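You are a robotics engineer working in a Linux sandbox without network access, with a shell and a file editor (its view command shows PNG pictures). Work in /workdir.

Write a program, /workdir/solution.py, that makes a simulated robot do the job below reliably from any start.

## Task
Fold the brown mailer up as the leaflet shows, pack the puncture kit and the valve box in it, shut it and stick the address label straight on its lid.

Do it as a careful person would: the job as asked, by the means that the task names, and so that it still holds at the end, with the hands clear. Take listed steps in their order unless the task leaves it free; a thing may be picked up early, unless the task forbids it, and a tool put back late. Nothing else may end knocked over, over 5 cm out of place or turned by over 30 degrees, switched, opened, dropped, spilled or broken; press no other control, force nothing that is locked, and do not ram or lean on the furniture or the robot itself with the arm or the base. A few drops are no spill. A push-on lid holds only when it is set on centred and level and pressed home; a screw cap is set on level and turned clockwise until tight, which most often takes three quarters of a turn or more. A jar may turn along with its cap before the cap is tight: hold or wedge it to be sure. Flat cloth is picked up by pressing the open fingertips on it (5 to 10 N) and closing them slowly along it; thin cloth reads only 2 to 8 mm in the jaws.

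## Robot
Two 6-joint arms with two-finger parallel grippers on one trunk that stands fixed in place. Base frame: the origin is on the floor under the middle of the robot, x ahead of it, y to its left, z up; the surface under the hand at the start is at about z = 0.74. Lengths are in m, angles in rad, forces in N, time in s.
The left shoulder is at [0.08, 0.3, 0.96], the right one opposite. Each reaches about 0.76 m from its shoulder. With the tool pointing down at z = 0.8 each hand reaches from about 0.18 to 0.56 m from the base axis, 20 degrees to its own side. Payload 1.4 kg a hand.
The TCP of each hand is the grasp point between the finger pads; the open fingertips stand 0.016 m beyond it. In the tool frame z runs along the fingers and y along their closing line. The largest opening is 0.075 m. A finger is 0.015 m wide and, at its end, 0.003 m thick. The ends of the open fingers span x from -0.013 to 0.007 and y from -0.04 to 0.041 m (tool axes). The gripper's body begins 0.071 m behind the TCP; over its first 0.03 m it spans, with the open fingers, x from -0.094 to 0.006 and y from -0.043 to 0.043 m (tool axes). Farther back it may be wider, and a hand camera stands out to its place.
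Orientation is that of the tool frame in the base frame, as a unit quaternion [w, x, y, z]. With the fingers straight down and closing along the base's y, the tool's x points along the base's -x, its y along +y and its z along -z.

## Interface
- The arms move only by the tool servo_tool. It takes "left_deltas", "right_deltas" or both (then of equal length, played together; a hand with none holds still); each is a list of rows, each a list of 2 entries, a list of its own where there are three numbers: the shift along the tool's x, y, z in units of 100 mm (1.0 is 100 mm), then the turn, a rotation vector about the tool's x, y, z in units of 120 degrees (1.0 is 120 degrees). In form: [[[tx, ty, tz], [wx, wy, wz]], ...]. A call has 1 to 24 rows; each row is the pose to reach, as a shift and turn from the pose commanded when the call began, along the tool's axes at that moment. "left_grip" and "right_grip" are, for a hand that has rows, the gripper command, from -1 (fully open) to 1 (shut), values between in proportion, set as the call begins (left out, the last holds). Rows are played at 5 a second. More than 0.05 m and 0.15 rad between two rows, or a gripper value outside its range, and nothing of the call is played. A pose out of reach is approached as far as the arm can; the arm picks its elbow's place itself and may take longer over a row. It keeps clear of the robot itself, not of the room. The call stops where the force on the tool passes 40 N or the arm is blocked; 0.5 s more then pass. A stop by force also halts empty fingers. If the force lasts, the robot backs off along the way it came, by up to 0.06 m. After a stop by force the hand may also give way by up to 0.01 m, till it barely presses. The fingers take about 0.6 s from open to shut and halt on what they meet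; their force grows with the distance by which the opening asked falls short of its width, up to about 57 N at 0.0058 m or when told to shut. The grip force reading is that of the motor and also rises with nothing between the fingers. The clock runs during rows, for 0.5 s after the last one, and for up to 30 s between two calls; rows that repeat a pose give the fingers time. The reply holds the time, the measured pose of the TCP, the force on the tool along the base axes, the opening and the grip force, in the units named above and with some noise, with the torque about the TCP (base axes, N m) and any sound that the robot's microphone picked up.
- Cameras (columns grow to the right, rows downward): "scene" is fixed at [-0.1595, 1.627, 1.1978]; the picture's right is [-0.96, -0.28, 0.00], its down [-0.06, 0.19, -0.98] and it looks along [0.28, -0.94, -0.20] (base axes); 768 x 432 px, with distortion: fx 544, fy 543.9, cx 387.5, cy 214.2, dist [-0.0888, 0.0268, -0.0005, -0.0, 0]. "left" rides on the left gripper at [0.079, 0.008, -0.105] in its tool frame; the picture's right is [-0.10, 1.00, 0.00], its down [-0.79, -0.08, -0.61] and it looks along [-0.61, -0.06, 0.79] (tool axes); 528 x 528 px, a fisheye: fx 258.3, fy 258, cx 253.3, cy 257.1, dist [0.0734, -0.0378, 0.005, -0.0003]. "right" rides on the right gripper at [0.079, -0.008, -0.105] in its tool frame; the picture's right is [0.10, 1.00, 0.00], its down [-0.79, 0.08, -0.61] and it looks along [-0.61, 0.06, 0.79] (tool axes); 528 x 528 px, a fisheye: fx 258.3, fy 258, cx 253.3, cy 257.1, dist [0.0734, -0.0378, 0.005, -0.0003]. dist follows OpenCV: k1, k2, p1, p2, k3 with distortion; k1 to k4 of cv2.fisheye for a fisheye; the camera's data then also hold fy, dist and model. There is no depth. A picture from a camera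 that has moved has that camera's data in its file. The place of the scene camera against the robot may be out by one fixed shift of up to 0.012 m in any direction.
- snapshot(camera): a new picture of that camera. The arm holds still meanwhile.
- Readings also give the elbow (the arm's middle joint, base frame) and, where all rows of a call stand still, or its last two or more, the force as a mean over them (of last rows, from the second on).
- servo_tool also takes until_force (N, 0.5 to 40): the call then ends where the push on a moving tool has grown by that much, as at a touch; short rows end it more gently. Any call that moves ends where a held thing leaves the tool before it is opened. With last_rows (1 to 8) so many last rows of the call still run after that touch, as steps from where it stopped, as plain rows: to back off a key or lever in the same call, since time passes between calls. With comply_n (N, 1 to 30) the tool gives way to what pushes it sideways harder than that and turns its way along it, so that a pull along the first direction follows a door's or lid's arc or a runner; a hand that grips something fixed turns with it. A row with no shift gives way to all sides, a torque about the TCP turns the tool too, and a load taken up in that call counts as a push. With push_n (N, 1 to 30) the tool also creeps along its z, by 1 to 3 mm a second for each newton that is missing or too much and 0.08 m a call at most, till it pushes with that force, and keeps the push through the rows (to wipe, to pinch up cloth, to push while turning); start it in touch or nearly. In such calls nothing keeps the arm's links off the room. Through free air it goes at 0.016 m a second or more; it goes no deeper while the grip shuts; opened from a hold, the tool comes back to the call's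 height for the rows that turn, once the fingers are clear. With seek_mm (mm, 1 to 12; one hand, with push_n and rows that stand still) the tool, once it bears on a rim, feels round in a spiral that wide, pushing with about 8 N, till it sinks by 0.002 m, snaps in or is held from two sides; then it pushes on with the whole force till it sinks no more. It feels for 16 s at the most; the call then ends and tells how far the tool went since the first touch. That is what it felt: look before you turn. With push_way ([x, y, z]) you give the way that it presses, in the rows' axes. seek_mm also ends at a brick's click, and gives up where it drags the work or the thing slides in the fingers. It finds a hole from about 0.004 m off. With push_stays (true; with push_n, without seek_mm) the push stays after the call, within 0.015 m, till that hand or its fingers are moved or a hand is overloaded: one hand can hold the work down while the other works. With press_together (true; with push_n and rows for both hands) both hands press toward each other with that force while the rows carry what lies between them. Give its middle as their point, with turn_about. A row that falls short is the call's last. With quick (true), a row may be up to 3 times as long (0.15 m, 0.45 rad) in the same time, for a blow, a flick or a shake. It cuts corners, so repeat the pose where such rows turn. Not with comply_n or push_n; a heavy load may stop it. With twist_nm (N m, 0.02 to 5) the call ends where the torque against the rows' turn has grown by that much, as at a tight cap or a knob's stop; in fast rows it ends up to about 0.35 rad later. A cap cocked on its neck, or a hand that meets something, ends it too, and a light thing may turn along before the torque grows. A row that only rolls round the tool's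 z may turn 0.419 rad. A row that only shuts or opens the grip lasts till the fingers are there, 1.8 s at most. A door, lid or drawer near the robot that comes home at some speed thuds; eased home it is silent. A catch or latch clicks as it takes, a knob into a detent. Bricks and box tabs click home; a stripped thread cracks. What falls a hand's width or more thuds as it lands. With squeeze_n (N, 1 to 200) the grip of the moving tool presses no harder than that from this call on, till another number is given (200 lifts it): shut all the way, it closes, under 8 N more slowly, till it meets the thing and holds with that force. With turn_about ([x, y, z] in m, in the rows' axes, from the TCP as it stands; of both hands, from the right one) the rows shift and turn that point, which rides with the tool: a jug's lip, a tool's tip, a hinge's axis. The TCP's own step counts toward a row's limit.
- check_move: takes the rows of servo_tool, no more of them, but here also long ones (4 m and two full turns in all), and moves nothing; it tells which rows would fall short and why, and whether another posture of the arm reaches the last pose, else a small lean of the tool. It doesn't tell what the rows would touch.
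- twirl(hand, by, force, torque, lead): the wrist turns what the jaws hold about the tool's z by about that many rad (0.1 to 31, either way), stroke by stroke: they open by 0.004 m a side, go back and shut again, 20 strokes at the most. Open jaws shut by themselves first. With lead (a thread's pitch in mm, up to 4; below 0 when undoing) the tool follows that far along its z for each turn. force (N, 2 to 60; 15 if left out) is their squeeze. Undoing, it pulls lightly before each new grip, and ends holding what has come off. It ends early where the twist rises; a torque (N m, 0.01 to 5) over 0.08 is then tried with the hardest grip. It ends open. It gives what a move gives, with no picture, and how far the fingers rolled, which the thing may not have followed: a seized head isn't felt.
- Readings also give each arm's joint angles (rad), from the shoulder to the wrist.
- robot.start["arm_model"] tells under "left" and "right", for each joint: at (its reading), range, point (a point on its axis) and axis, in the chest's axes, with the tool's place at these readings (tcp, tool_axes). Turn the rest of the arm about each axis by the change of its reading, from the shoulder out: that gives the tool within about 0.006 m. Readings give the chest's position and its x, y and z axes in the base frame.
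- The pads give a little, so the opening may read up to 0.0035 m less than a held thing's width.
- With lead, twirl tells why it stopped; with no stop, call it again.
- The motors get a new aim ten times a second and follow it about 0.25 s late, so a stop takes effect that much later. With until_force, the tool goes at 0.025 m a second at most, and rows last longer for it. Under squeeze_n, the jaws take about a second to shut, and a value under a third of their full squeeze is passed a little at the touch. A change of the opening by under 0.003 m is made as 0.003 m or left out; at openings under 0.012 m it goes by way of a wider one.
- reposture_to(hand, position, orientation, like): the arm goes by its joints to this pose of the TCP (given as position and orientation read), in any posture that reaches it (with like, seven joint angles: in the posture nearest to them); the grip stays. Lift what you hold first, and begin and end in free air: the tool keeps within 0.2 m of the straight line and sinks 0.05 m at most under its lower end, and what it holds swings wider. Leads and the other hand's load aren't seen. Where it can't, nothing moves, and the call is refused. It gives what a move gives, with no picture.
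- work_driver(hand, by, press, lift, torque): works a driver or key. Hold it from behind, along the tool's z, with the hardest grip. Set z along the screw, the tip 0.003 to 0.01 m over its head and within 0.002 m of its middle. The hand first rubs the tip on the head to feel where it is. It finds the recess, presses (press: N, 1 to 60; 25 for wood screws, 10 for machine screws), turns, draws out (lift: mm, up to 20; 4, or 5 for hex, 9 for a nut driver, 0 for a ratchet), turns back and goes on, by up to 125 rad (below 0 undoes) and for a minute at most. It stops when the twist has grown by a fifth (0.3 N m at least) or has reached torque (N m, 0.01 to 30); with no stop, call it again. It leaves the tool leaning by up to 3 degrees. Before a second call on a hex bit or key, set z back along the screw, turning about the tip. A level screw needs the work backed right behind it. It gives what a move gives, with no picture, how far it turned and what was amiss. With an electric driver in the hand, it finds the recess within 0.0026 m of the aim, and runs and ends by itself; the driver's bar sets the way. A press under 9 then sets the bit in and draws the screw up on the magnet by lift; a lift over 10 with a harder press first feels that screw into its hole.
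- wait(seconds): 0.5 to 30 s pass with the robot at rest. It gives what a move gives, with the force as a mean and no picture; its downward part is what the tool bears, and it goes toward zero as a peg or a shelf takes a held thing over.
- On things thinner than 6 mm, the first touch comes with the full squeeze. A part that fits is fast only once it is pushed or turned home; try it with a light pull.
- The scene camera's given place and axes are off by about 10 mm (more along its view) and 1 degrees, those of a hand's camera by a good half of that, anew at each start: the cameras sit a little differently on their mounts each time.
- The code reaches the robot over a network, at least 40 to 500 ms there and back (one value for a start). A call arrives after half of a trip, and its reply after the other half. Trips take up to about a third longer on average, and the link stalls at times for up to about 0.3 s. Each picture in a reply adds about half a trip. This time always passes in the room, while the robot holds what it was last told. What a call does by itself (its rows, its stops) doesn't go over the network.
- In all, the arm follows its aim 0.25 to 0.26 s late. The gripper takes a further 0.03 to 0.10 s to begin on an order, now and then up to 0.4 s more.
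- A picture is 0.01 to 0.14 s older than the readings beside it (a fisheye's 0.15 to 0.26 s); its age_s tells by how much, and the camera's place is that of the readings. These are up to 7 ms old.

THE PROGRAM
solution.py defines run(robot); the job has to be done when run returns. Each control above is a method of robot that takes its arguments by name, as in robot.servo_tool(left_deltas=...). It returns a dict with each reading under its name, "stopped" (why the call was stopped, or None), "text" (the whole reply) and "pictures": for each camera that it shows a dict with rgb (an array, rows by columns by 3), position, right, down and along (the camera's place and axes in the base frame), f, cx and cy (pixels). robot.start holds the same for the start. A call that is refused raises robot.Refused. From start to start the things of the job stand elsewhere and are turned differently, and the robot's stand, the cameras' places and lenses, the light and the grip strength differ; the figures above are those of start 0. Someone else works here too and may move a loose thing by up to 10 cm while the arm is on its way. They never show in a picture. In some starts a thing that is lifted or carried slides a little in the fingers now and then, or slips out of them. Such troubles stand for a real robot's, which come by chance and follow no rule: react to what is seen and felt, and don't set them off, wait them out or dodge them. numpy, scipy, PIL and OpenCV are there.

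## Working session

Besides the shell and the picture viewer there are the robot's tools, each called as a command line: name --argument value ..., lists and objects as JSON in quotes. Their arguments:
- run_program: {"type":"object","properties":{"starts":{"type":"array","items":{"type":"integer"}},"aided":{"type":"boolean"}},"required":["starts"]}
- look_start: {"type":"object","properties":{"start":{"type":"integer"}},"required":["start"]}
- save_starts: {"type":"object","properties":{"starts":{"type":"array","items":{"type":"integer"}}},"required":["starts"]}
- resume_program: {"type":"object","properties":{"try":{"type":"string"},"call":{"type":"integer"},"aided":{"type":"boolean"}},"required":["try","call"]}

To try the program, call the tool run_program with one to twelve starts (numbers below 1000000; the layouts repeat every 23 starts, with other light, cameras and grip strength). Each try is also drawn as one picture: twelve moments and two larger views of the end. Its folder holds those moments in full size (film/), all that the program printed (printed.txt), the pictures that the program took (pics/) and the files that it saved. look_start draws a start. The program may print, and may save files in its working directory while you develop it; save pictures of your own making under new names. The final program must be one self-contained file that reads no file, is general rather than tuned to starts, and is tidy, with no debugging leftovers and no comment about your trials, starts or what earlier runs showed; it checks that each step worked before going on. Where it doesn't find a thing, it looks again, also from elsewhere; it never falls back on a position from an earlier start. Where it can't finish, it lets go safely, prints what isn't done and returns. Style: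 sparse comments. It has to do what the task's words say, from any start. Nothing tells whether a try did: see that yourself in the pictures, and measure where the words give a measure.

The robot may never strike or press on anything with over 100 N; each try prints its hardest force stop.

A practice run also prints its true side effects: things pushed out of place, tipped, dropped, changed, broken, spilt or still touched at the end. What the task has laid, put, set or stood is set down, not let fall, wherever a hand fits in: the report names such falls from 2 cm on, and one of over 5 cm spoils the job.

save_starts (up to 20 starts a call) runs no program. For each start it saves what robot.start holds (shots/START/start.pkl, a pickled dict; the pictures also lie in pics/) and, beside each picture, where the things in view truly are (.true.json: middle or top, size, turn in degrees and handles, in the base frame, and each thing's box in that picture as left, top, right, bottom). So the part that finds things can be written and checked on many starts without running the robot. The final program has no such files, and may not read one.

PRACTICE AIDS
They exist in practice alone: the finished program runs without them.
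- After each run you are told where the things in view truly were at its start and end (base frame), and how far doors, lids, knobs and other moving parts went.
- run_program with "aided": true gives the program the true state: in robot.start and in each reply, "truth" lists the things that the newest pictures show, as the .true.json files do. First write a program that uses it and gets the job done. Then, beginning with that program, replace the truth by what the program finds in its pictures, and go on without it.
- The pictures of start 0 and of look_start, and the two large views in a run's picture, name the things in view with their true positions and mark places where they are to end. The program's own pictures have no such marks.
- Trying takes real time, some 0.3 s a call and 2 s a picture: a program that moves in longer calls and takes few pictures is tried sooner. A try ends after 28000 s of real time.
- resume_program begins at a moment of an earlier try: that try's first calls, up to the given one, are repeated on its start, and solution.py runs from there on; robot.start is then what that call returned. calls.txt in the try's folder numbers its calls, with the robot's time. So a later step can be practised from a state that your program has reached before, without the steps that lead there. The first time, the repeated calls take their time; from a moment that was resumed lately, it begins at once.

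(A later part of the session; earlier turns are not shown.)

```bash
cd /workdir/dev; cat p3_room.py p4_plan.py
```

```text
# ---------------------------------------------------------------- keeping clear

# Balls (x, y, z, radius) in mm from the fingertip, in the tool's axes.
FINGER_BALLS = vec((0, 2, -4, 4), (0, 3, -15, 6), (-10, 3, -22, 6), (-2, 6, -32, 8), (-20, 5, -36, 7), (-4, 10, -50, 10),
                   (-22, 9, -52, 9), (-40, 6, -50, 8), (-6, 13, -72, 13), (-30, 13, -72, 13), (-55, 10, -70, 11),
                   (-72, 8, -72, 9), (-87, 6, -76, 7))
BODY_BALLS = vec(*[(x, y, -102, 16) for x in (-79, -56, -32, -9) for y in (-28, 0, 28)],
                 (0, 0, -141, 11), (30, 0, -139, 13), (60, 0, -137, 14), (91, 0, -135, 22),
                 (-44, 0, -135, 29), (-44, 0, -160, 29), (-44, 0, -185, 29))
RADII = np.r_[FINGER_BALLS[:, 3], FINGER_BALLS[:, 3], BODY_BALLS[:, 3], 33, 33, 34, [36] * 7] * MM
FINGERS = 2 * len(FINGER_BALLS)
LINK = np.arange(len(RADII)) >= FINGERS + len(BODY_BALLS) - 4
# The robot keeps its own links farther apart than it does its hands.
KEEP_OFF = 0.014 * LINK
WIDE = 0.075


def hand_balls(tip, R, gap):
    finger = FINGER_BALLS[:, :3] * MM
    local = np.vstack([finger, finger * vec(1, -1, 1), BODY_BALLS[:, :3] * MM])
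    local = local + np.multiply.outer(gap, np.outer(np.repeat([0.5, -0.5, 0], [len(finger)] * 2 + [len(BODY_BALLS)]), (0, 1, 0)))
    return tip[..., None, :] + local @ np.swapaxes(R, -1, -2)


def balls(side, q, gap):
    """Centres of the balls that cover a hand and its forearm."""
    points, axes, R = chain(side, q)
    elbow, knuckle, wrist = (points[..., k, None, :] for k in (2, 3, 4))
    return np.concatenate([hand_balls(points[..., 5, :] + R @ HAND, R, gap),
                           wrist - side * axes[..., 4, None, :] * vec([0.045], [0.062]), (wrist + knuckle) / 2,
                           knuckle + (elbow - knuckle) * np.linspace(0, 1, 7)[:, None]], -2)


class Block:
    """An upright box."""

    def __init__(self, x, y, yaw, size, floor=TABLE):
        self.centre, self.yaw, self.half = vec(x, y, floor + size[2] / 2), yaw, vec(*size) / 2

    def distance(self, points):
        return norm(np.maximum(np.abs((points - self.centre) @ rz(self.yaw)) - self.half, 0))

    def outline(self):
        steps = np.linspace(-1, 1, 7)
        edge = np.array([(x, y, 0) for x in steps for y in steps if max(abs(x), abs(y)) == 1])
        return self.centre + (edge * self.half) @ rz(-self.yaw)


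SHELF = Block(0, 0, 0, (0.3, 0.84, 0.063), 0.83)


def card_distance(shape, points, without=()):
    best = np.full(points.shape[:-1], np.inf)
    for k, outline in enumerate(OUTLINES):
        if NAMES[k] not in without:
            local = (points - shape.t[k]) @ shape.R[k]
            along = unit(np.roll(outline, -1, 0) - outline)
            normal = np.c_[along[:, 1], -along[:, 0]]
            beyond = (local[..., :2] @ normal.T - (outline * normal).sum(1)).max(-1)
            best = np.minimum(best, np.hypot(np.maximum(beyond, 0), local[..., 2]))
    return best - CARD / 2 * MM


def apart(a, b):
    """Least room between two arms' balls; b may hold several poses."""
    pad = RADII + KEEP_OFF
    b = b.reshape(-1, 3)
    squares = (a * a).sum(-1)[..., None] + (b * b).sum(-1) - 2 * a @ b.T
    return (np.sqrt(np.maximum(squares, 0)) - pad[:, None] - np.resize(pad, len(b))).min((-1, -2))


class Room:
    """What the arms must stay clear of, and ways round it."""

    def __init__(self, body, eyes):
        self.body, self.eyes = body, eyes
        self.blocks = {}
        self.table = vec((0.2, -0.45), (0.75, 0.5))

    def on_table(self, points):
        """How far the points are inside the part of the table that is known to be clear."""
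        return np.minimum(points[..., :2] - self.table[0], self.table[1] - points[..., :2]).min(-1)

    def other(self, arm):
        return self.body.arms[arm.side > 0]

    def standing(self, arm):
        return balls(arm.side, inverse(arm.side, *arm.aim), arm.gap)

    def free(self, centres, without=()):
        """Room between the balls and everything but the mailer, the other arm and, for fingers, the table."""
        room = SHELF.distance(centres) - 0.012
        room[..., FINGERS:] = np.minimum(room, centres[..., 2] - TABLE)[..., FINGERS:]
        room[..., 0] = np.minimum(room[..., 0], self.on_table(centres[..., 0, :]) + 0.02 + 10 * np.maximum(centres[..., 0, 2] - TABLE - 8 * MM, 0))
        for name, block in self.blocks.items():
            if name not in without:
                room = np.minimum(room, block.distance(centres))
        return (room - RADII).min(-1)

    def clearance(self, arm, q, gap, without=()):
        centres = balls(arm.side, q, gap)
        near = np.minimum(card_distance(self.eyes.shape, centres, without), centres[..., 2] - TABLE) - RADII
        return np.minimum.reduce([near.min(-1), self.free(centres, without), apart(centres, self.standing(self.other(arm)))])

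    def home(self, arm):
        return vec(0.27, 0.34 * arm.side, 0.97), DOWN

    def route(self, arm, goal, gap, without=(), margin=0.018):
        """Joint angles along a short way to the goal that keeps clear; it may be tight only near its ends."""
        side, poses = arm.side, [arm.aim, goal, self.home(arm)]
        for (tip, R), length in product(poses[:2], (0.03, 0.07, 0.13, 0.22)):
            back = unit((foot(side) - tip) * vec(1, 1, 0))
            for way in (UP, -R[:, 2], unit(UP + back), unit(UP - self.eyes.shape.R[0][:, 1])):
                poses.append((tip + length * way, R))
            poses.append((tip + length * UP + 0.3 * length * back, tool(deg(np.arctan2(-back[1], -back[0])), 25)))
        nodes = np.array([inverse(side, *pose) for pose in poses])
        nodes = np.vstack([nodes[:2], nodes[2:][leeway(nodes[2:]) > 0.03]])
        ends = balls(side, nodes[:2], gap)
        tight = self.clearance(arm, nodes[:2], gap, without) - 1.5 * MM
        marks = balls(side, nodes, gap)[:, [0, FINGERS - 1, FINGERS + 15, -10]]
        lengths = norm(marks[:, None] - marks[None]).max(-1) + 0.02 * norm(nodes[:, None] - nodes[None])

        def steps(i, j):
            return nodes[i] + np.linspace(0, 1, int(lengths[i, j] / 0.008) + 2)[1:, None] * (nodes[j] - nodes[i])

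        def lack(i, j):
            q = steps(i, j)
            gone = norm(balls(side, q, gap)[:, None, :FINGERS] - ends[None, :, :FINGERS]).max(-1)
            needed = np.minimum(margin, (tight + 0.12 * gone).min(1))
            return max(0, (needed - self.clearance(arm, q, gap, without)).max())

        queue, reached = [(0, 0, False, [0])], set()
        while True:
            _, cost, checked, way = heappop(queue)
            if way[-1] in reached:
                continue
            if not checked and len(way) > 1:
                cost += 100 * lack(*way[-2:])
                heappush(queue, (cost + lengths[way[-1], 1], cost, True, way))
                continue
            if way[-1] == 1:
                log("   route", way, "cost %.2f" % cost, "tight", tight * 1e3)  # DEV
                return np.vstack([steps(i, j) for i, j in zip(way, way[1:])])
            reached.add(way[-1])
            for j in set(range(len(nodes))) - reached:
                onward = cost + lengths[way[-1], j] + 0.02
                heappush(queue, (onward + lengths[j, 1], onward, False, way + [j]))

    def go(self, arm, tip, R, gap=None, without=(), speed=0.14):
        """Take the hand to a pose through free air, opening it to gap on the way."""
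        gap = arm.gap if gap is None else gap
        way = self.route(arm, (tip, R), gap, without)
        self.body.play({arm: list(zip(*forward(arm.side, way)))}, speed, {arm: 1 - 2 * gap / WIDE})


# ---------------------------------------------------------------- choosing how to do a step

# A fingertip pose in the mailer's frame, with the jaws' gap and the force to exert.
Key = namedtuple("Key", "tip R gap push")
Plan = namedtuple("Plan", "score arm way seat")
TILTS = np.array([tool(*a) for a in product(range(0, 360, 30), (-20, 0, 20, 40), (-45, -30, -15, 0, 15, 30, 45))])
ENOUGH = 0.02


def stacked(keys):
    return Key(*map(np.array, zip(*keys)))


def placed(key, pose):
    """The key's fingertip pose in the room, for a mailer at pose (x, y, yaw)."""
    turn = rz(pose[..., 2])
    return apply(turn, key.tip) + pose[..., :3] * vec(1, 1, 0) + TABLE * UP, turn @ key.R


def stylus(point, R, push=(0, 0, 0)):
    """The shut fingers with their lowest corner at point (mm)."""
    corner = vec(-6 * np.tanh(20 * R[2, 0]), 0, 0)
    return Key((vec(*point) - R @ corner) * MM, R, 0.0, wrench(push))


def bent(state, **angles):
    state = state.copy()
    for name, angle in angles.items():
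        state[2 + INDEX[name]] = rad(angle)
    return state


def from_card(centres, states, without=(), skip=0):
    """Room between balls in the mailer's frame and the card in any of the states; skip leaves the fingertips out."""
    keep = np.flatnonzero((np.arange(centres.shape[-2]) >= FINGERS) | (np.arange(centres.shape[-2]) % (FINGERS // 2) >= skip))
    points = centres[..., keep, :] + TABLE * UP
    near = np.min([card_distance(Shape(np.r_[0, 0, 0, state[3:]]), points, without) for state in states], 0)
    return (np.minimum(near, points[..., 2] - TABLE) - RADII[keep]).min(-1)


class Options:
    """The ways of doing a step and of holding the mailer meanwhile, as far as the mailer itself allows them."""

    def __init__(self, step, state):
        self.step = step
        ways = step.ways()
        keys = stacked([stacked(step.keys(way)) for way in ways])
        merit = np.array([step.merit(way) for way in ways]) + step.room(hand_balls(*keys[:3]), state)
        best = np.argsort(-merit)[:step.choices]
        best = best[merit[best] > 0]
        self.ways, self.keys, self.merit = [ways[k] for k in best], Key(*(a[best] for a in keys)), merit[best]
        if step.seats:
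            seats = stacked([stylus(point, R, -step.press * UP) for point in step.seats for R in TILTS])
            room = from_card(hand_balls(*seats[:3]), step.sweep(state), skip=3)
            self.seats, self.seat_room = Key(*(a[room > 3 * MM] for a in seats)), 2 * room[room > 3 * MM]

    @staticmethod
    def ease(room, arm, keys, pose):
        """The room that an arm has at the keys, and the balls that it fills; those of its links as they are commanded."""
        q = inverse(arm.side, *placed(keys, pose))
        told = q + joint_loads(arm.side, q, keys.push @ rz(-pose[..., 2])) * (1 / STIFFNESS + FLEX)
        centres, as_told = balls(arm.side, q, keys.gap), balls(arm.side, told, keys.gap)
        ease = np.minimum.reduce([0.1 * leeway(q), 0.1 * leeway(told) + 0.01, room.free(centres),
                                  (SHELF.distance(as_told) - 0.012 - RADII).min(-1)])
        return ease, np.where(LINK[:, None], as_told, centres)

    def survey(self, room, poses):
        """The working hand's room at each of many poses of the mailer."""
        best, keys = np.zeros(len(poses)), Key(*(a[:24] for a in self.keys))
        for arm in room.body.arms:
            ease = 0.1 * leeway(inverse(arm.side, *placed(keys, poses[:, None, None]))).min(-1)
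            for k in range(len(keys.tip)):
                hope = np.minimum(ease[:, k], min(2 * self.merit[k], 1.5 * ENOUGH))
                i = np.flatnonzero(hope > best + MM)
                free = self.ease(room, arm, Key(*(a[k] for a in keys)), poses[i, None])[0].min(-1, initial=1)
                best[i] = np.maximum(best[i], np.minimum(hope[i], free))
        return best

    def best(self, room, pose):
        found = []
        for arm in room.body.arms:
            ease, centres = self.ease(room, arm, self.keys, pose)
            ease = ease.min(1)
            found += [(min(e, ENOUGH, m) + 0.1 * (min(e, 0.05) + m), arm, k, centres[k])
                      for k, (e, m) in enumerate(zip(ease, self.merit))]
        best, seats = Plan(-1, None, None, None), {}
        for score, arm, k, worker in sorted(found, key=lambda f: -f[0])[:6]:
            seat = None
            if self.step.seats and score > best.score:
                if arm not in seats:
                    ease, centres = self.ease(room, room.other(arm), self.seats, pose)
                    ease = np.minimum(ease, self.seat_room)
                    some = np.argsort(-ease)[:250]
                    seats[arm] = some, ease[some], centres[some]
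                some, ease, centres = seats[arm]
                ease = np.min([ease] + [apart(centres, pose) for pose in worker], 0)
                ease -= self.step.unsuited(self.ways[k], self.seats.tip[some])
                seat = Key(*(a[some[ease.argmax()]] for a in self.seats))
                score = min(score, min(ease.max(), ENOUGH) + 0.2 * ease.max())
            if score > best.score:
                best = Plan(score, arm, self.ways[k], seat)
        return best


# ---------------------------------------------------------------- where to put the mailer

GRID = np.stack(np.meshgrid(np.arange(0.26, 0.63, 0.015), np.arange(-0.24, 0.34, 0.015), rad(np.arange(-180, 180, 7.5)),
                            indexing="ij"), -1)
CORNERS = vec(*product((-0.083, 0.083), (-0.062, 0.062), [0]))


def wrap(angle):
    return (angle + np.pi) % (2 * np.pi) - np.pi


def between(a, b, count):
    step = b - a
    step[2] = wrap(step[2])
    return a + np.linspace(0, 1, count)[:, None] * step


def travel(a, b):
    return norm((b - a)[..., :2]) + 0.15 * np.abs(wrap((b - a)[..., 2]))


class Floor:
    """The poses to which the mailer, folded as it is, can be slid without meeting anything."""

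    def __init__(self, room, state):
        self.room, self.start = room, state[:3]
        shape, cell = Shape(np.r_[0, 0, 0, state[3:]]), 2 * MM
        outside = np.ones((400, 400), np.uint8)
        for R, t, outline in zip(shape.R, shape.t, OUTLINES):
            cv2.fillConvexPoly(outside, np.int32(np.round((outline @ R[:2, :2].T + t[:2]) / cell + 200)), 0)
        self.field, self.cell = cv2.distanceTransform(outside, cv2.DIST_L2, 5) * cell, cell
        self.least = min(0.014, self.clearance(self.start) - 2 * MM)
        self.poses = np.vstack([GRID.reshape(-1, 3), self.start])
        clear = self.clearance(self.poses)
        index = np.arange(len(self.poses) - 1).reshape(GRID.shape[:3])
        near = np.flatnonzero(travel(self.start, self.poses) < 0.03)
        pairs = [(index[1:], index[:-1]), (index[:, 1:], index[:, :-1]), (index, np.roll(index, 1, 2)),
                 (near, np.full_like(near, len(self.poses) - 1))]
        a, b = (np.concatenate([pair[k].ravel() for pair in pairs]) for k in (0, 1))
        tight = np.minimum(clear[a], clear[b])
        a, b, tight = (v[tight > self.least] for v in (a, b, tight))
        cost = (travel(self.poses[a], self.poses[b]) + 1e-6) * (1 + 200 * np.maximum(0.025 - tight, 0))
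        self.cost, self.before = dijkstra(coo_matrix((cost, (a, b)), (len(clear),) * 2), False, len(clear) - 1, True)
        self.cost[clear < 0.014] = np.inf

    def clearance(self, poses):
        points = np.vstack([block.outline() for block in self.room.blocks.values()] + [vec(0.1, 0, 0)])
        local = (points - poses[..., None, :]) @ rz(poses[..., 2])
        cells = np.clip(np.round(local[..., :2] / self.cell + 200).astype(int), 0, 399)
        feet = CORNERS @ rz(-poses[..., 2]) + poses[..., None, :]
        return np.minimum(self.field[cells[..., 1], cells[..., 0]].min(-1), self.room.on_table(feet).min(-1) + 0.015)

    def next_stop(self, goal, most):
        """The farthest pose on the way to the goal that one straight slide reaches."""
        way = [goal]
        while self.before[way[-1]] >= 0:
            way.append(self.before[way[-1]])
        least = min(self.clearance(self.poses[way]).min(), 0.02) - 3 * MM
        for pose in self.poses[way[:-1]]:
            if travel(self.start, pose) <= most and self.clearance(between(self.start, pose, 15)).min() > least:
                return pose
        return self.poses[way[-2]]

    def place_for(self, options, later=()):
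        """The nearest pose at which a step has room, preferably one that suits the later steps too."""
        spots = np.flatnonzero(np.isfinite(self.cost[:-1]) & (np.indices(GRID.shape[:3]).reshape(3, -1) % 2 == 0).all(0))
        poses = self.poses[spots]
        lack = 2 * ENOUGH - options.survey(self.room, poses)
        cost = self.cost[spots] + 40 * lack
        some = np.argsort(cost)[:250]
        for other in later:
            cost[some] += 10 * np.clip(ENOUGH - other.survey(self.room, poses[some]), 0, ENOUGH)
        best = -1, None
        for k in some[np.argsort(cost[some])[:25]]:
            best = max(best, (options.best(self.room, poses[k]).score, spots[k]))
            if best[0] > ENOUGH:
                break
        return best


PRESS_POINTS = {"base": [(x, y) for x in (-65, 65) for y in (-42, 42)], "front": [(-45, -92), (45, -92)],
                "back": [(-45, 90), (45, 90)], "lid": [(x, y) for x in (-52, 52) for y in (150, 212)],
                "outer_l": [(-115, -35), (-115, 35)], "outer_r": [(115, -35), (115, 35)],
                "inner_l": [(-175, 0)], "inner_r": [(175, 0)]}


def sliders(room, state, goal):
    """A fingertip of each hand on the flat card, to slide it to the goal: their room, and their keys."""
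    flat = [name for name in PRESS_POINTS if (np.abs(state[3:][MOVES_WITH[INDEX[name]][1:]]) < rad(12)).all()]
    keys = stacked([stylus((*point, CARD), R, -5 * UP) for name in flat for point in PRESS_POINTS[name] for R in TILTS[TILTS[:, 2, 2] < -0.8]])
    merit = 2 * from_card(hand_balls(*keys[:3]), [state], skip=3)
    poses, found = between(state[:3], goal, 3), []
    for arm in room.body.arms:
        ease, centres = Options.ease(room, arm, Key(*(a[:, None] for a in keys)), poses)
        ease = np.minimum(ease.min(1), np.minimum(merit, 0.035)) - 0.02 * keys.R[:, 2, 2] - 0.02
        order = np.argsort(-ease)
        point = order // (TILTS[:, 2, 2] < -0.8).sum()
        some = np.concatenate([order[point == p][:3] for p in np.unique(point)])
        found.append((some, ease[some], centres[some]))
    (a, ease_a, left), (b, ease_b, right) = found
    lever = norm(keys.tip[a][:, None] - keys.tip[b])
    score = np.minimum(np.minimum.outer(ease_a, ease_b), (lever - 0.13) / 2)
    for j in range(len(b)):
        score[:, j] = np.min([score[:, j]] + [apart(left[:, k], right[j, k]) for k in range(3)], 0)
    i, j = np.unravel_index((score - 0.02 * lever).argmax(), score.shape)
    return score[i, j], [Key(*(v[k] for v in keys)) for k in (a[i], b[j])]
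```

```bash
cd /workdir/dev; cat p5_steps.py p6_job.py
```

```text
# ---------------------------------------------------------------- the steps

def polar(angle):
    return vec(np.cos(rad(angle)), np.sin(rad(angle)))


def chain_end(hinge, lengths, bends):
    """Where a row of panels ends, on its outer face, and the last one's slope; seen along the creases."""
    slopes = np.cumsum(bends)
    return vec(hinge, CARD / 2) + polar(slopes) @ lengths + CARD / 2 * polar(slopes[-1] - 90), slopes[-1]


class Side:
    """Poses for work at one side of the mailer: the jaws close along u, which runs outward; lengths in mm."""

    def __init__(self, out, flip, along, pitch):
        self.turn, self.flip, self.along, self.pitch = rz(rad(out)), flip, along, pitch

    def key(self, u, z, lean, gap=0, push=(0, 0), finger=1):
        """The end of the outer finger (or, with -1, the inner) at (u, z), the hand leaning outward."""
        R = self.turn @ tool(90 * self.flip, self.pitch, lean * self.flip)
        corner = R @ vec(6 * np.sign(self.pitch), -finger * self.flip * gap / 2, 0) * MM
        tip = self.turn @ vec(u, self.along, z) * MM - corner
        return Key(tip, R, gap * MM, wrench(self.turn @ vec(push[0], 0, push[1]), corner))

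    def behind(self, end, lean, force, depth=11, gap=0):
        """The fingers behind a panel's end: its edge bears on their side until their end bears on it."""
        edge, slope = end
        slope = max(slope, 90 - lean + (0 if gap else 9))
        point = edge - depth * polar(slope) + (0 if gap else 2.5) * polar(slope - 90)
        return self.key(*point, lean, gap, force * polar(slope + 90))

    def astride(self, outer, inner, push=(0, 0)):
        """The two fingertips at the given places."""
        span = vec(*inner) - outer
        return self.key(*inner, deg(np.arctan2(span[1], -span[0])), norm(span), push, -1)


def sides(out, alongs, pitches=(-20, -10, 0, 10, 20, 30)):
    return [Side(out, *way) for way in product((1, -1), alongs, pitches)]


def slack(key):
    return key._replace(push=SLACK)


class Step:
    """One piece of work: the ways to go about it, the poses that each needs, and where the other hand may hold the mailer."""
    choices = 60
    seats = ()
    press = 16
    touches = ()

    def merit(self, way):
        return -1e-4 * abs(way.pitch)

    def unsuited(self, way, seats):
        return 0

    def room(self, centres, state):
        return np.minimum(ENOUGH, 2 * from_card(centres, [state], self.touches, skip=6).min(-1) + 8 * MM)


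class Prise(Step):
    """One fingertip stands on the card while the other, squeezing a flat panel's edge, swings it up till the crease sets."""

    def __init__(self, panel, out, hinge, length, alongs, angle):
        self.name, self.out, self.alongs = panel, out, alongs
        self.hinge, self.length, self.angle = hinge, length, angle
        self.touches = [name for name in NAMES if name == panel or MOVES_WITH[INDEX[name], INDEX[panel]]]

    def ways(self):
        return sides(self.out, self.alongs, (-10, 0, 10, 20))

    def path(self, way):
        foot = self.hinge + self.length - 70, CARD
        key = partial(way.key, lean=2.4, gap=75, finger=-1)
        keys = [key(foot[0], 13), key(*foot), key(*foot)._replace(push=wrench(-10 * UP)), key(*foot, push=(0, -28))]
        keys[-1].push[1] *= 0.75
        return keys + [way.astride(vec(self.hinge, 0) + self.length * polar(a), foot, (-6, -28)) for a in np.linspace(0, self.angle, 7)]

    def keys(self, way):
        return self.path(way)[1::3]

    def do(self, job, arm, way):
        keys = self.path(way)
        job.approach(arm, keys[0])
        job.follow(arm, keys[1:4], 0.02)
        job.follow(arm, keys[3:4], 0.02, 1, squeeze_n=16, rest=6)
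        for key in keys[4:]: job.follow(arm, [key], 0.02, 1)
        peek(); job.eyes.view(arm)
        job.follow(arm, [keys[-1]._replace(push=keys[-1].push / 3)], 0.02, -1, squeeze_n=200)
        job.leave(arm)


class FrontWall(Step):
    name = "front wall"
    seats = [(x, y, CARD) for x in (-50, -25, 0, 25, 50) for y in (10, 35)]
    press = 26
    touches = ("front", "front_ear_l", "front_ear_r")

    def ways(self):
        return sides(-90, (-35, 35))

    def sweep(self, state):
        return [bent(state, front=a) for a in (90, 120, 150)]

    def under(self, way):
        return [way.key(126, 10, 30, 75), way.key(121, 1, 30, 75), way.key(113, 1, 30, 75, (-2, -1))]

    def over(self, way):
        return [way.behind(chain_end(61.5, [55], [a]), 30, force, gap=75)
                for a, force in ((20, 5), (32, 6), (45, 6), (60, 6), (80, 5), (100, 5), (120, 5), (135, 5), (146, 10))]

    def keys(self, way):
        return self.under(way)[1:2] + self.over(way)[2::2]

    def do(self, job, arm, way):
        job.approach(arm, self.under(way)[0])
        job.follow(arm, self.under(way)[1:], 0.02)
        job.bear(arm, self.over(way))
        job.dwell(6)
        job.follow(arm, [slack(key) for key in self.over(way)[:1:-2]] + [way.key(110, 50, 30, 75)], 0.08)


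class BackWall(Step):
    """The hand passes under the raised lid, and pushes the back wall over from behind."""
    name = "back wall"
    seats = [(s * x, y, CARD) for s in (1, -1) for x in (115, 130) for y in (-40, -15)]
    press = 22
    touches = ("back", "lid", "tuck", "wing_l", "wing_r", "back_ear_l", "back_ear_r")

    def ways(self):
        return sides(90, (-45, 0, 45))

    def unsuited(self, way, seats):
        return 0.008 * (seats[:, 0] * way.along < 0)

    def sweep(self, state):
        return [bent(state, back=a) for a in (60, 90, 105, 120, 135, 146)]

    def under(self, way):
        return [way.key(u, z, 52, 0, push) for u, z, push in ((232, 8, (0, 0)), (200, 5, (0, 0)), (150, 5, (-1, 0.5)), (104, 8, (-1.5, 1)),
                                                              (86, 25, (-2, 1)))]

    def over(self, way):
        return [way.behind(chain_end(61.5, [55], [a]), lean, force)
                for a, lean, force in ((72, 52, 4), (90, 42, 5), (110, 32, 5), (130, 25, 5), (146, 25, 10))]

    def keys(self, way):
        return self.under(way)[::2] + self.over(way)[::2]

    def do(self, job, arm, way):
        over = self.over(way)
        job.approach(arm, self.under(way)[0])
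        for key in self.under(way)[1:]: job.follow(arm, [key], 0.06)
        peek()
        job.bear(arm, over)
        peek()
        job.dwell(6)
        job.follow(arm, [slack(key) for key in over[:0:-1]] + [way.key(105, 45, 48)], 0.06)


class Ear(Step):
    """A fingertip pushes an ear well past square, so that it springs back to about there."""
    seats = [(x, y, CARD) for x in (-55, -25, 0, 25, 55) for y in (-30, 0, 30)]
    choices = 120
    PROFILE = vec(*[(x, y, z) for z, half, back in ((0, 2, -6), (-8, 3.5, -15), (-16, 4.5, -25)) for x in (6, back) for y in (-half, half)]) * MM

    def __init__(self, name, state):
        self.name = name
        self.touches = (name,)
        start = deg(state[2 + INDEX[name]])
        self.angles = np.linspace(start, 150, 8)
        self.states = [bent(state, **{name: a}) for a in self.angles]
        x, y = (113 if name[-1] == "r" else -113), (96 if name[0] == "b" else -96)
        shapes = [Shape(np.r_[0, 0, 0, s[3:]]) for s in self.states]
        self.contacts = [(shape.at(name, x, y, -CARD / 2) - TABLE * UP, shape.R[INDEX[name]][:, 2]) for shape in shapes]

    def ways(self):
        return list(TILTS)

    def merit(self, R):
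        return -0.01 * (1 + R[2, 2])

    def sweep(self, state):
        return self.states

    def keys(self, R):
        arc = [Key(point - normal * (self.PROFILE @ R.T @ normal).max(), R, 0.0, wrench(1.5 * normal)) for point, normal in self.contacts]
        return [Key(arc[0].tip - 10 * MM * self.contacts[0][1], R, 0.0, SLACK)] + arc

    def room(self, centres, state):
        body = np.min([from_card(centres[:, k + 1], [s], skip=6) for k, s in enumerate(self.states)], 0)
        return np.minimum.reduce([np.full(len(body), ENOUGH), 2 * body + 8 * MM, 2 * from_card(centres, [state], self.touches).min(-1)])

    def do(self, job, arm, R):
        keys = self.keys(R)
        job.approach(arm, keys[0])
        job.follow(arm, keys[1:], 0.06)
        job.dwell(3)
        job.follow(arm, [slack(key) for key in keys[:4:-1]], 0.08)
        job.leave(arm, 35 * MM * UP)


class Roll(Step):
    """The side is swung up by its end; the jaws then open astride it, turn the inner wall down and pinch it home."""

    def __init__(self, end):
        self.name, self.end, self.sign = "inner" + end, end, 1 if end == "_r" else -1
        self.seats = [(-self.sign * x, y, CARD) for x in (20, 40, 55) for y in (-30, 0, 30)]
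        self.touches = [name + end for name in ("outer", "top", "inner", "front_ear", "back_ear")]

    def ways(self):
        return sides(90 - 90 * self.sign, (-10, 0, 10))

    def sweep(self, state):
        return [bent(state, **{"outer" + self.end: 92, "top" + self.end: a, "inner" + self.end: a}) for a in (25, 45, 60)]

    def under(self, way):
        return [way.key(211, 10, 38), way.key(206, 1, 38), way.key(195, 1, 38, 0, (-1.5, -1))]

    def rise(self, way):
        return [way.behind(chain_end(83.2, (55.1, 6.8, 53.5), (a, bend, bend)), 42, force, 14)
                for a, bend, force in ((5, 8, 1), (15, 12, 2), (30, 13, 2), (50, 13, 2), (70, 13, 2), (90, 14, 3), (93, 25, 4))]

    def over(self, way):
        def inner(bend, r):
            return chain_end(83.2, (55.1, 6.8, r), (92, bend / 2, bend / 2))[0]

        opening = [way.key(*inner(50 + gap / 8, 41), 46, gap, 4 * polar(235), -1) for gap in (12, 24, 36, 47)]
        return opening + [way.astride((88, z), inner(bend, r), force * polar(180 + bend)) for z, bend, r, force in (
            (49, 65, 40, 4), (47, 85, 40, 4), (44, 105, 40, 4), (36, 125, 38, 3), (26, 143, 38, 2), (21, 158, 38, 0))] + [
            way.key(85, 19, 0, 10)]

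    def keys(self, way):
        return self.under(way)[1:2] + self.rise(way)[2::2] + self.over(way)[4::2]

    def do(self, job, arm, way):
        job.approach(arm, self.under(way)[0])
        job.follow(arm, self.under(way)[1:], 0.02)
        for key in self.rise(way): job.follow(arm, [key], 0.05)
        peek()
        for key in self.over(way): job.follow(arm, [key], 0.04)
        peek(); job.eyes.view(arm)
        job.follow(arm, self.over(way)[-1:], 0.04, 1, squeeze_n=25, rest=5)
        job.follow(arm, [way.key(92, 19, 0, 24)], 0.04, squeeze_n=200)
        job.leave(arm, 50 * MM * UP)


# ---------------------------------------------------------------- the job

class Job:
    def __init__(self, robot):
        self.body = Body(robot)
        self.eyes = Eyes(self.body)
        self.room = Room(self.body, self.eyes)

    @property
    def state(self):
        return self.eyes.x[:STATE].copy()

    def look(self, arm, reaches=(12, 8, 5, 3, 3)):
        view = self.eyes.view(arm)
        n = self.eyes.fit([view], reaches)
        report(self, n, [view])  # DEV
        return n

    def follow(self, arm, keys, speed, grip=None, **options):
        turn = rz(self.state[2])
        path = [(*placed(key, self.state), key.push @ turn.T) for key in keys]
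        return self.body.play({arm: path}, speed, {arm: 1 - 2 * keys[0].gap / WIDE if grip is None else grip}, **options)

    def bear(self, arm, keys, speed=0.05, most=20):
        """Follow the keys against a resistance, pushing harder or softer than they say as it turns out to need."""
        extra = 0
        for key in keys:
            force = np.clip(norm(key.push[0]) + extra, 0.01, most)
            self.follow(arm, [key._replace(push=key.push * force / norm(key.push[0]))], speed)
            extra = force + np.clip(0.8 * arm.shortfall(unit(arm.push[0])), -3, 3) - norm(key.push[0])
            log("    bear %.1f" % force)  # DEV
        return force

    def dwell(self, seconds):
        self.body.take(self.body.robot.wait(seconds=seconds))

    def approach(self, arm, key):
        """Bring the hand to a key in free air, and set it right by a look from there."""
        self.room.go(arm, *placed(key, self.state), key.gap)
        self.body.settle(arm)
        self.look(arm)
        self.follow(arm, [key], 0.03)
        self.body.settle(arm)

    def park(self, arm):
        if norm(arm.aim[0] - self.room.home(arm)[0]) > 0.02:
            self.room.go(arm, *self.room.home(arm))
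        if arm.adrift:
            self.body.resync(arm)

    def hold(self, arm, seat):
        self.approach(arm, slack(seat)._replace(tip=seat.tip + 10 * MM * UP))
        self.follow(arm, [slack(seat), seat], 0.02)
        self.eyes.moved()

    def leave(self, arm, by=20 * MM * UP):
        tip, R = arm.aim
        self.body.play({arm: [(tip, R), (tip + by, R)]}, 0.05)
        self.eyes.moved(2 * MM, 1)

    def slide(self, goal, keys):
        """Slide the mailer under a fingertip of each hand."""
        arms, start = self.body.arms, self.state[:3]
        self.park(arms[1])
        for arm, key in zip(arms, keys):
            self.approach(arm, slack(key)._replace(tip=key.tip + 10 * MM * UP))

        def both(poses, lift, press, speed):
            self.body.play({arm: [(tip + lift * UP, R, wrench(-press * UP)) for tip, R in zip(*placed(key, poses))]
                            for arm, key in zip(arms, keys)}, speed)

        both(start[None], 0, 0, 0.02)
        both(start[None], 0, 5, 0.02)
        both(between(start, goal, 12), 0, 5, 0.06)
        both(goal[None], 0, 0, 0.03)
        both(goal[None], 0.02, 0, 0.04)
        self.eyes.moved(8 * MM, 4, goal)
        self.eyes.fit([self.eyes.view(arm) for arm in arms], (30, 20, 12, 8, 5, 3, 3))
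        report(self, 0)  # DEV
        log("  slid to", self.state[:2] * 1e3, deg(self.state[2]), "goal", goal[:2] * 1e3, deg(goal[2]))  # DEV

    def make_room(self, options, later):
        """Slide the mailer, if need be, to where the step can be done."""
        goal = None
        for _ in range(14):
            plan = options.best(self.room, self.state)
            floor = Floor(self.room, self.state)
            if plan.score > 0.8 * ENOUGH:
                break
            if goal is None or not np.isfinite(floor.cost[goal]):
                hope, goal = floor.place_for(options, later)
                log("  place", plan.score, hope, floor.poses[goal, :2] * 1e3, deg(floor.poses[goal, 2]))  # DEV
            if goal is None or plan.score > hope - 3 * MM or travel(floor.start, floor.poses[goal]) < 0.008:
                break
            for most in (0.22, 0.14, 0.08, 0.04):
                stop = floor.next_stop(goal, most)
                score, keys = sliders(self.room, self.state, stop)
                if score > 0.012:
                    break
            log("  sliders", most, score, [k.tip * 1e3 for k in keys])  # DEV
            self.slide(stop, keys)
        return plan

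    def perform(self, step, later=()):
        plan = self.make_room(Options(step, self.state), [Options(s, self.state) for s in later])
        log("PLAN", step.name, "%.1f" % (plan.score * 1e3), plan.arm.name, describe(plan))  # DEV
        holder = self.room.other(plan.arm)
        if plan.seat:
            self.park(plan.arm)
            self.hold(holder, plan.seat)
        else:
            self.park(holder)
        step.do(self, plan.arm, plan.way)
        sync(self)  # DEV
        if plan.seat:
            self.park(plan.arm)
            self.leave(holder)
```

```bash
cd /workdir/dev; cat p0_dev.py x_common.py e14.py off.py show.py lg.sh
```

```text
# DEV-ONLY helpers
import pickle, time
np.set_printoptions(precision=1, suppress=True, linewidth=220)
LOG = open("log.txt", "w")
REC = []
TRUTH = {}
CALLS = [0]
def log(*a): print(*a, file=LOG, flush=True)
def trace(body, arms):
    r = body.reply
    sh = E.shape if "E" in globals() else None
    for arm in arms:
        p, R = arm.pose
        RM = rz(E.x[2])
        log(CALLS[0], arm.name[0], RM.T @ (p - [E.x[0], E.x[1], TABLE]) * 1e3, "e", RM.T @ (p - arm.aim[0]) * 1e3, "F", np.round(RM.T @ arm.force), "g %.1f/%.0f" % (arm.gap * 1e3, r[arm.name + "_grasp_force"]), ("w" + str(deg(RM.T @ rotvec(R @ arm.aim[1].T)))) if norm(rotvec(R @ arm.aim[1].T)) > 0.025 else "", angles(r) if arm is arms[-1] else "")
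        REC.append((CALLS[0], arm.name, inverse(arm.side, *arm.command), arm.q.copy(), arm.way.copy(), arm.lead.copy(), arm.push.copy(), arm.force.copy()))
    extra = [l for l in r["text"].split("\n") if not l.startswith(("time_s", "left_", "right_", "chest", "left joints", "stops so far", "right joints", "head pan"))]
    if extra or r["stopped"]: log("   !!", r["stopped"], extra)
TNAME = {"front wall": "front", "back wall": "back", "lid": "lid", "tuck flap": "tuck"}
for s_, e_ in (("right", "_r"), ("left", "_l")):
    for a_, b_ in (("front ear", "front_ear"), ("back ear", "back_ear"), ("outer wall", "outer"), ("wall top", "top"), ("inner wall", "inner"), ("lid wing", "wing")): TNAME[s_ + " " + a_] = b_ + e_
LASTT = {}
def angles(r):
    out = []
    for t in r.get("truth") or []:
        if t["name"][13:] in TNAME:
            k, v = TNAME[t["name"][13:]], round(t["now"])
            if abs(LASTT.get(k, 0) - v) >= 1: out.append(f"{k}={v}"); LASTT[k] = v
        elif t["name"] in ("brown mailer", "puncture kit", "valve box", "address label"):
            v = (round(t["centre"][0] * 1e3), round(t["centre"][1] * 1e3), round(t["centre"][2] * 1e3), round(t["yaw"]), t["tilt"])
            if LASTT.get(t["name"]) != v: out.append(f"{t['name'].split()[-1]}={v}"); LASTT[t["name"]] = v
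    return " ".join(out)
class Spy:
    def __init__(s, robot):
        s.robot = robot; s.start = robot.start; s.Refused = robot.Refused; s.note(robot.start)
    def note(s, r):
        for t in r.get("truth") or []: TRUTH[TNAME.get(t["name"][13:], t["name"]) if t["name"].startswith("brown") else t["name"]] = t
    def __getattr__(s, name):
        def call(**kw):
            r = getattr(s.robot, name)(**kw); CALLS[0] += 1; s.note(r)
            if name == "snapshot":
                log(CALLS[0], "snap", kw["camera"], angles(r))
            return r
        return call
def true_pose():
    t = TRUTH["brown mailer"]; return vec(t["centre"][0], t["centre"][1], rad(t["yaw"]))


RESUME = None
def describe(plan):
    w = plan.way
    out = {k: v for k, v in vars(w).items() if np.isscalar(v)} if hasattr(w, "__dict__") else ("z", np.round(w[:, 2], 2).tolist(), "x", np.round(w[:, 0], 2).tolist())
    if plan.seat is not None:
        R = plan.seat.R
        return out, "seat", plan.seat.tip * 1e3, "z", np.round(R[:, 2], 2).tolist(), "x", np.round(R[:, 0], 2).tolist()
    return out
def overlay(J, view):
    im = np.clip(view.rgb[..., ::-1], 0, 255).astype(np.uint8); im = cv2.resize(im, None, fx=2, fy=2, interpolation=cv2.INTER_CUBIC)
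    k, pts, pix, nor, beh = J.eyes.shape.edges(view)
    for p, b in zip(pix, beh): cv2.circle(im, (int(round(p[0] * 2 + 0.5)), int(round(p[1] * 2 + 0.5))), 1, (0, 255, 0) if b < 0 else (255, 128, 0), -1)
    tip, R = view.arm.pose
    for s in (1, -1):
        for x in (-6, 6):
            p = view.project(tip + R @ vec(x * MM, s * view.gap / 2, 0)); cv2.circle(im, (int(round(p[0] * 2 + 0.5)), int(round(p[1] * 2 + 0.5))), 2, (0, 0, 255), -1)
    return im[::-1, ::-1]
def report(job, n, views=()):
    for v in views: cv2.imwrite("ov_%03d_%s.jpg" % (CALLS[0], v.arm.name[0]), overlay(job, v))
    x = job.eyes.x; t = true_pose() if "brown mailer" in TRUTH else x[:3]
    bad = {k: (round(job.eyes.angle(k)), round(TRUTH[k]["now"])) for k in NAMES[1:] if k in TRUTH and abs(job.eyes.angle(k) - TRUTH[k]["now"]) > 2.5}
    log("  fit", n, "off", (x[:2] - t[:2]) * 1e3, "%.1f" % ((deg(x[2] - t[2]) + 180) % 360 - 180), bad)
def sync(job):
    peek()
    job.eyes.expect(3, **{k: TRUTH[k]["now"] for k in NAMES[1:] if k in TRUTH and abs(job.eyes.angle(k) - TRUTH[k]["now"]) > 2})
    t = true_pose(); turn, shift = job.offset
    job.eyes.moved(2 * MM, 1, np.r_[(rz(turn) @ np.r_[t[:2], 0])[:2] + shift, t[2] + turn])
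    log("  SYNC", {k: round(job.eyes.angle(k)) for k in NAMES[1:] if abs(job.eyes.angle(k)) > 2})
def peek(camera="scene"):
    B.robot.snapshot(camera=camera)
def mark(name):
    J.body.robot = None
    import sys, types
    m = sys.modules.setdefault(Job.__module__, types.ModuleType(Job.__module__))
    for k, v in list(globals().items()):
        if isinstance(v, type) and not hasattr(m, k): setattr(m, k, v)
    pickle.dump((CALLS[0], J, dict(TRUTH), dict(LASTT)), open(name + ".pkl", "wb"))
    J.body.robot = SPY
    print("mark", name, CALLS[0]); log("MARK", name, CALLS[0])
def calibrate():
    E.moved(3 * MM, 1, true_pose())
    for name, key, size in (("feeder", "label feeder", (0.125, 0.125, 0.08)), ("kit", "puncture kit", (0.095, 0.05, 0.016)), ("valves", "valve box", (0.085, 0.045, 0.016))):
        if key in TRUTH:
            t = TRUTH[key]; J.room.blocks[name] = Block(*t["centre"][:2], rad(t["yaw"]), size); log(name, t)
    views = [E.view(a, B.robot.start['pictures'][a.name]) for a in B.arms]
    E.fit(views, (30, 22, 16, 10, 6, 4, 3))
    for a, o in ((B.right, B.left), (B.left, B.right)):
        s = a.side
        J.park(o)
        for d, h, p, l in (((0.03, 0.04, 0.17), -20, 5, 0), ((0.05, 0.08, 0.1), -70, 15, 0), ((0, 0.05, 0.09), 20, 20, -20), ((0, 0.02, 0.05), -40, 20, 0)):
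            t = vec(*E.x[:2], TABLE) + vec(d[0], s * d[1], d[2]); Rt = tool(s * h, p, s * l)
            while not a.reaches(t, Rt): t = t + 0.01 * unit(vec(0.25, s * 0.3, t[2]) - t)
            J.room.go(a, t, Rt, 0)
            J.look(a, (20, 14, 8, 5, 3, 3))
    t = true_pose(); turn = E.x[2] - t[2]; J.offset = turn, E.x[:2] - (rz(turn) @ np.r_[t[:2], 0])[:2]
def run(robot):
    global B, E, J, SPY
    SPY = Spy(robot)
    if RESUME:
        import base64, io
        class U(pickle.Unpickler):
            def find_class(s, m, n): return globals()[n] if n in globals() and not m.startswith("numpy") else super().find_class(m, n)
        CALLS[0], J, t, l = U(io.BytesIO(base64.b64decode(RESUME))).load()
        TRUTH.update(t); LASTT.update(l); J.body.robot = SPY
    else:
        J = Job(SPY)
    B, E = J.body, J.eyes
    try: main()
    finally: pickle.dump(REC, open('rec.pkl', 'wb'))
def seat_for(arm, points, worker_keys, states=None):
    other = J.room.other(arm)
    seats = stacked([stylus(p, R) for p in points for R in TILTS])
    room = 2 * from_card(hand_balls(*seats[:3]), states or [J.state], skip=3)
    ease, centres = Options.ease(J.room, arm, seats, J.state)
    we, wc = Options.ease(J.room, other, stacked(worker_keys), J.state)
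    ease = np.minimum(ease, room); top = np.argsort(-ease)[:300]; sep = np.full(len(ease), -1.0)
    sep[top] = np.min([apart(centres[top], c) for c in wc], 0)
    ease = np.minimum(np.minimum(ease, sep), 0.03) - 0.01 * seats.R[:, 2, 2] - 0.01
    k = ease.argmax(); log("seat", "%.1f" % (ease[k] * 1e3), "worker %.1f" % (we.min() * 1e3), seats.tip[k] * 1e3, np.round(seats.R[k][:, 2], 2).tolist())
    return Key(*(a[k] for a in seats))
def ease(arm, keys): return round(1e3 * Options.ease(J.room, arm, stacked(keys), J.state)[0].min(), 1)
def main():
    if not RESUME: calibrate(); mark("cal")
    todo = [("prised", lambda: Prise("front", -90, 61.5, 55, (-60, -35, 35, 60), 28)), ("front", FrontWall),
            ("notch", lambda: Prise("back", 90, 61.5, 53.5, (-86, 86), 60)), ("back", BackWall)]
    todo += [(n, lambda n=n: Ear(n, J.state)) for n in ("front_ear_r", "back_ear_r", "front_ear_l", "back_ear_l")]
    for e, out in (("_r", 0), ("_l", 180)):
        todo += [("side" + e, lambda e=e, out=out: Prise("top" + e, out, 141.7, 56.9, (0,), 42)), ("roll" + e, lambda e=e: Roll(e))]
    J.n = getattr(J, "n", 0)
    for name, make in todo[J.n:UPTO]:
        J.perform(make()); J.n += 1; mark(name)
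UPTO = 4
# offline helpers: load solution as module with a fake robot
import pickle,sys,os,json,glob,time,types
os.chdir('/workdir/tmp')
S=types.ModuleType('S'); sys.modules['S']=S
exec(compile(open('/workdir/solution.py').read(),'solution.py','exec'),S.__dict__)
np=S.np
S.log=print
def truth(n):
    T={}
    for f in glob.glob(f'/workdir/shots/{n}/**/*.true.json',recursive=True):
        d=json.load(open(f))
        for t in (d if isinstance(d,list) else d['things']): T[t['name']]=t
    return T
def job(n,true=True):
    r=types.SimpleNamespace(start=pickle.load(open(f'/workdir/shots/{n}/start.pkl','rb')))
    J=S.Job(r); T=truth(n)
    if true:
        t=T['brown mailer']; J.eyes.moved(0.003,1,(t['centre'][0],t['centre'][1],np.radians(t['yaw'])))
        for name,key,size in (("feeder","label feeder",(0.125,0.125,0.08)),("kit","puncture kit",(0.095,0.05,0.016)),("valves","valve box",(0.085,0.045,0.016))):
            if key in T: J.room.blocks[name]=S.Block(*T[key]['centre'][:2],np.radians(T[key]['yaw']),size)
    return J,T
def why(J,arm,keys,st):
    q=S.inverse(arm.side,*S.placed(keys,st)); c=S.balls(arm.side,q,keys.gap)
    out={'lee':round(float(S.leeway(q).min()),2)}
    for n,d in [('shelf',S.SHELF.distance(c)-0.012),('table',np.where(np.arange(c.shape[-2])>=S.FINGERS,c[...,2]-S.TABLE,1))]+[(n,b.distance(c)) for n,b in J.room.blocks.items()]:
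        d=d-S.RADII; i=np.unravel_index(d.argmin(),d.shape); 
        if d.min()<0.03: out[n]=(round(d.min()*1e3),tuple(map(int,i)))
    return out
def ckpt(run,name):
    import io
    class U(pickle.Unpickler):
        def find_class(s,m,n): return getattr(S,n) if hasattr(S,n) and not m.startswith('numpy') else super().find_class(m,n)
    c,J,T,l=U(open(glob.glob(f'/workdir/runs/{run:03d}_*/{name}.pkl')[0],'rb')).load()
    S.J,S.B,S.E=J,J.body,J.eyes; S.TRUTH.update(T)
    return J
import sys,glob,cv2,numpy as np,os
def last(): return sorted(glob.glob('/workdir/runs/*'),key=lambda d:int(os.path.basename(d).split('_')[0]))[-1]
if __name__=='__main__':
    # show.py [run] [first] [last] [cols] [size]
    a=sys.argv[1:]+[None]*5
    d=last() if a[0] in (None,'-') else glob.glob(f'/workdir/runs/{int(a[0]):03d}_*')[0]
    fs=[f for f in sorted(glob.glob(d+'/pics/*.png')) if not os.path.basename(f).startswith('000')]
    fs=fs[int(a[1] or 0):int(a[2]) if a[2] not in (None,'-') else None]; cols=int(a[3] or 4); S=int(a[4] or 440)
    ims=[]
    for f in fs:
        im=cv2.imread(f)
        if 'scene' in f:
            im=im[:,120:552]
        else: im=im[::-1,::-1]
        im=cv2.resize(im,(S,S),interpolation=cv2.INTER_AREA); cv2.putText(im,os.path.basename(f)[:-4],(3,16),0,0.55,(0,255,255),1); ims.append(im)
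    while len(ims)%cols: ims.append(ims[0]*0)
    cv2.imwrite('/workdir/tmp/a.png',np.vstack([np.hstack(ims[i:i+cols]) for i in range(0,len(ims),cols)]))
    print(d,len(fs))
#!/bin/bash
# lg.sh [from-pattern] [max lines]
d=$(ls -d /workdir/runs/* | sort | tail -1); [ -n "$3" ] && d=$(ls -d /workdir/runs/$3*)
awk -v p="${1:-.}" '$0 ~ p {f=1} f' $d/log.txt | grep -v "^ *route\| snap [a-z]* $" | cut -c1-190 | sed 's/  */ /g' | head -${2:-80}
```

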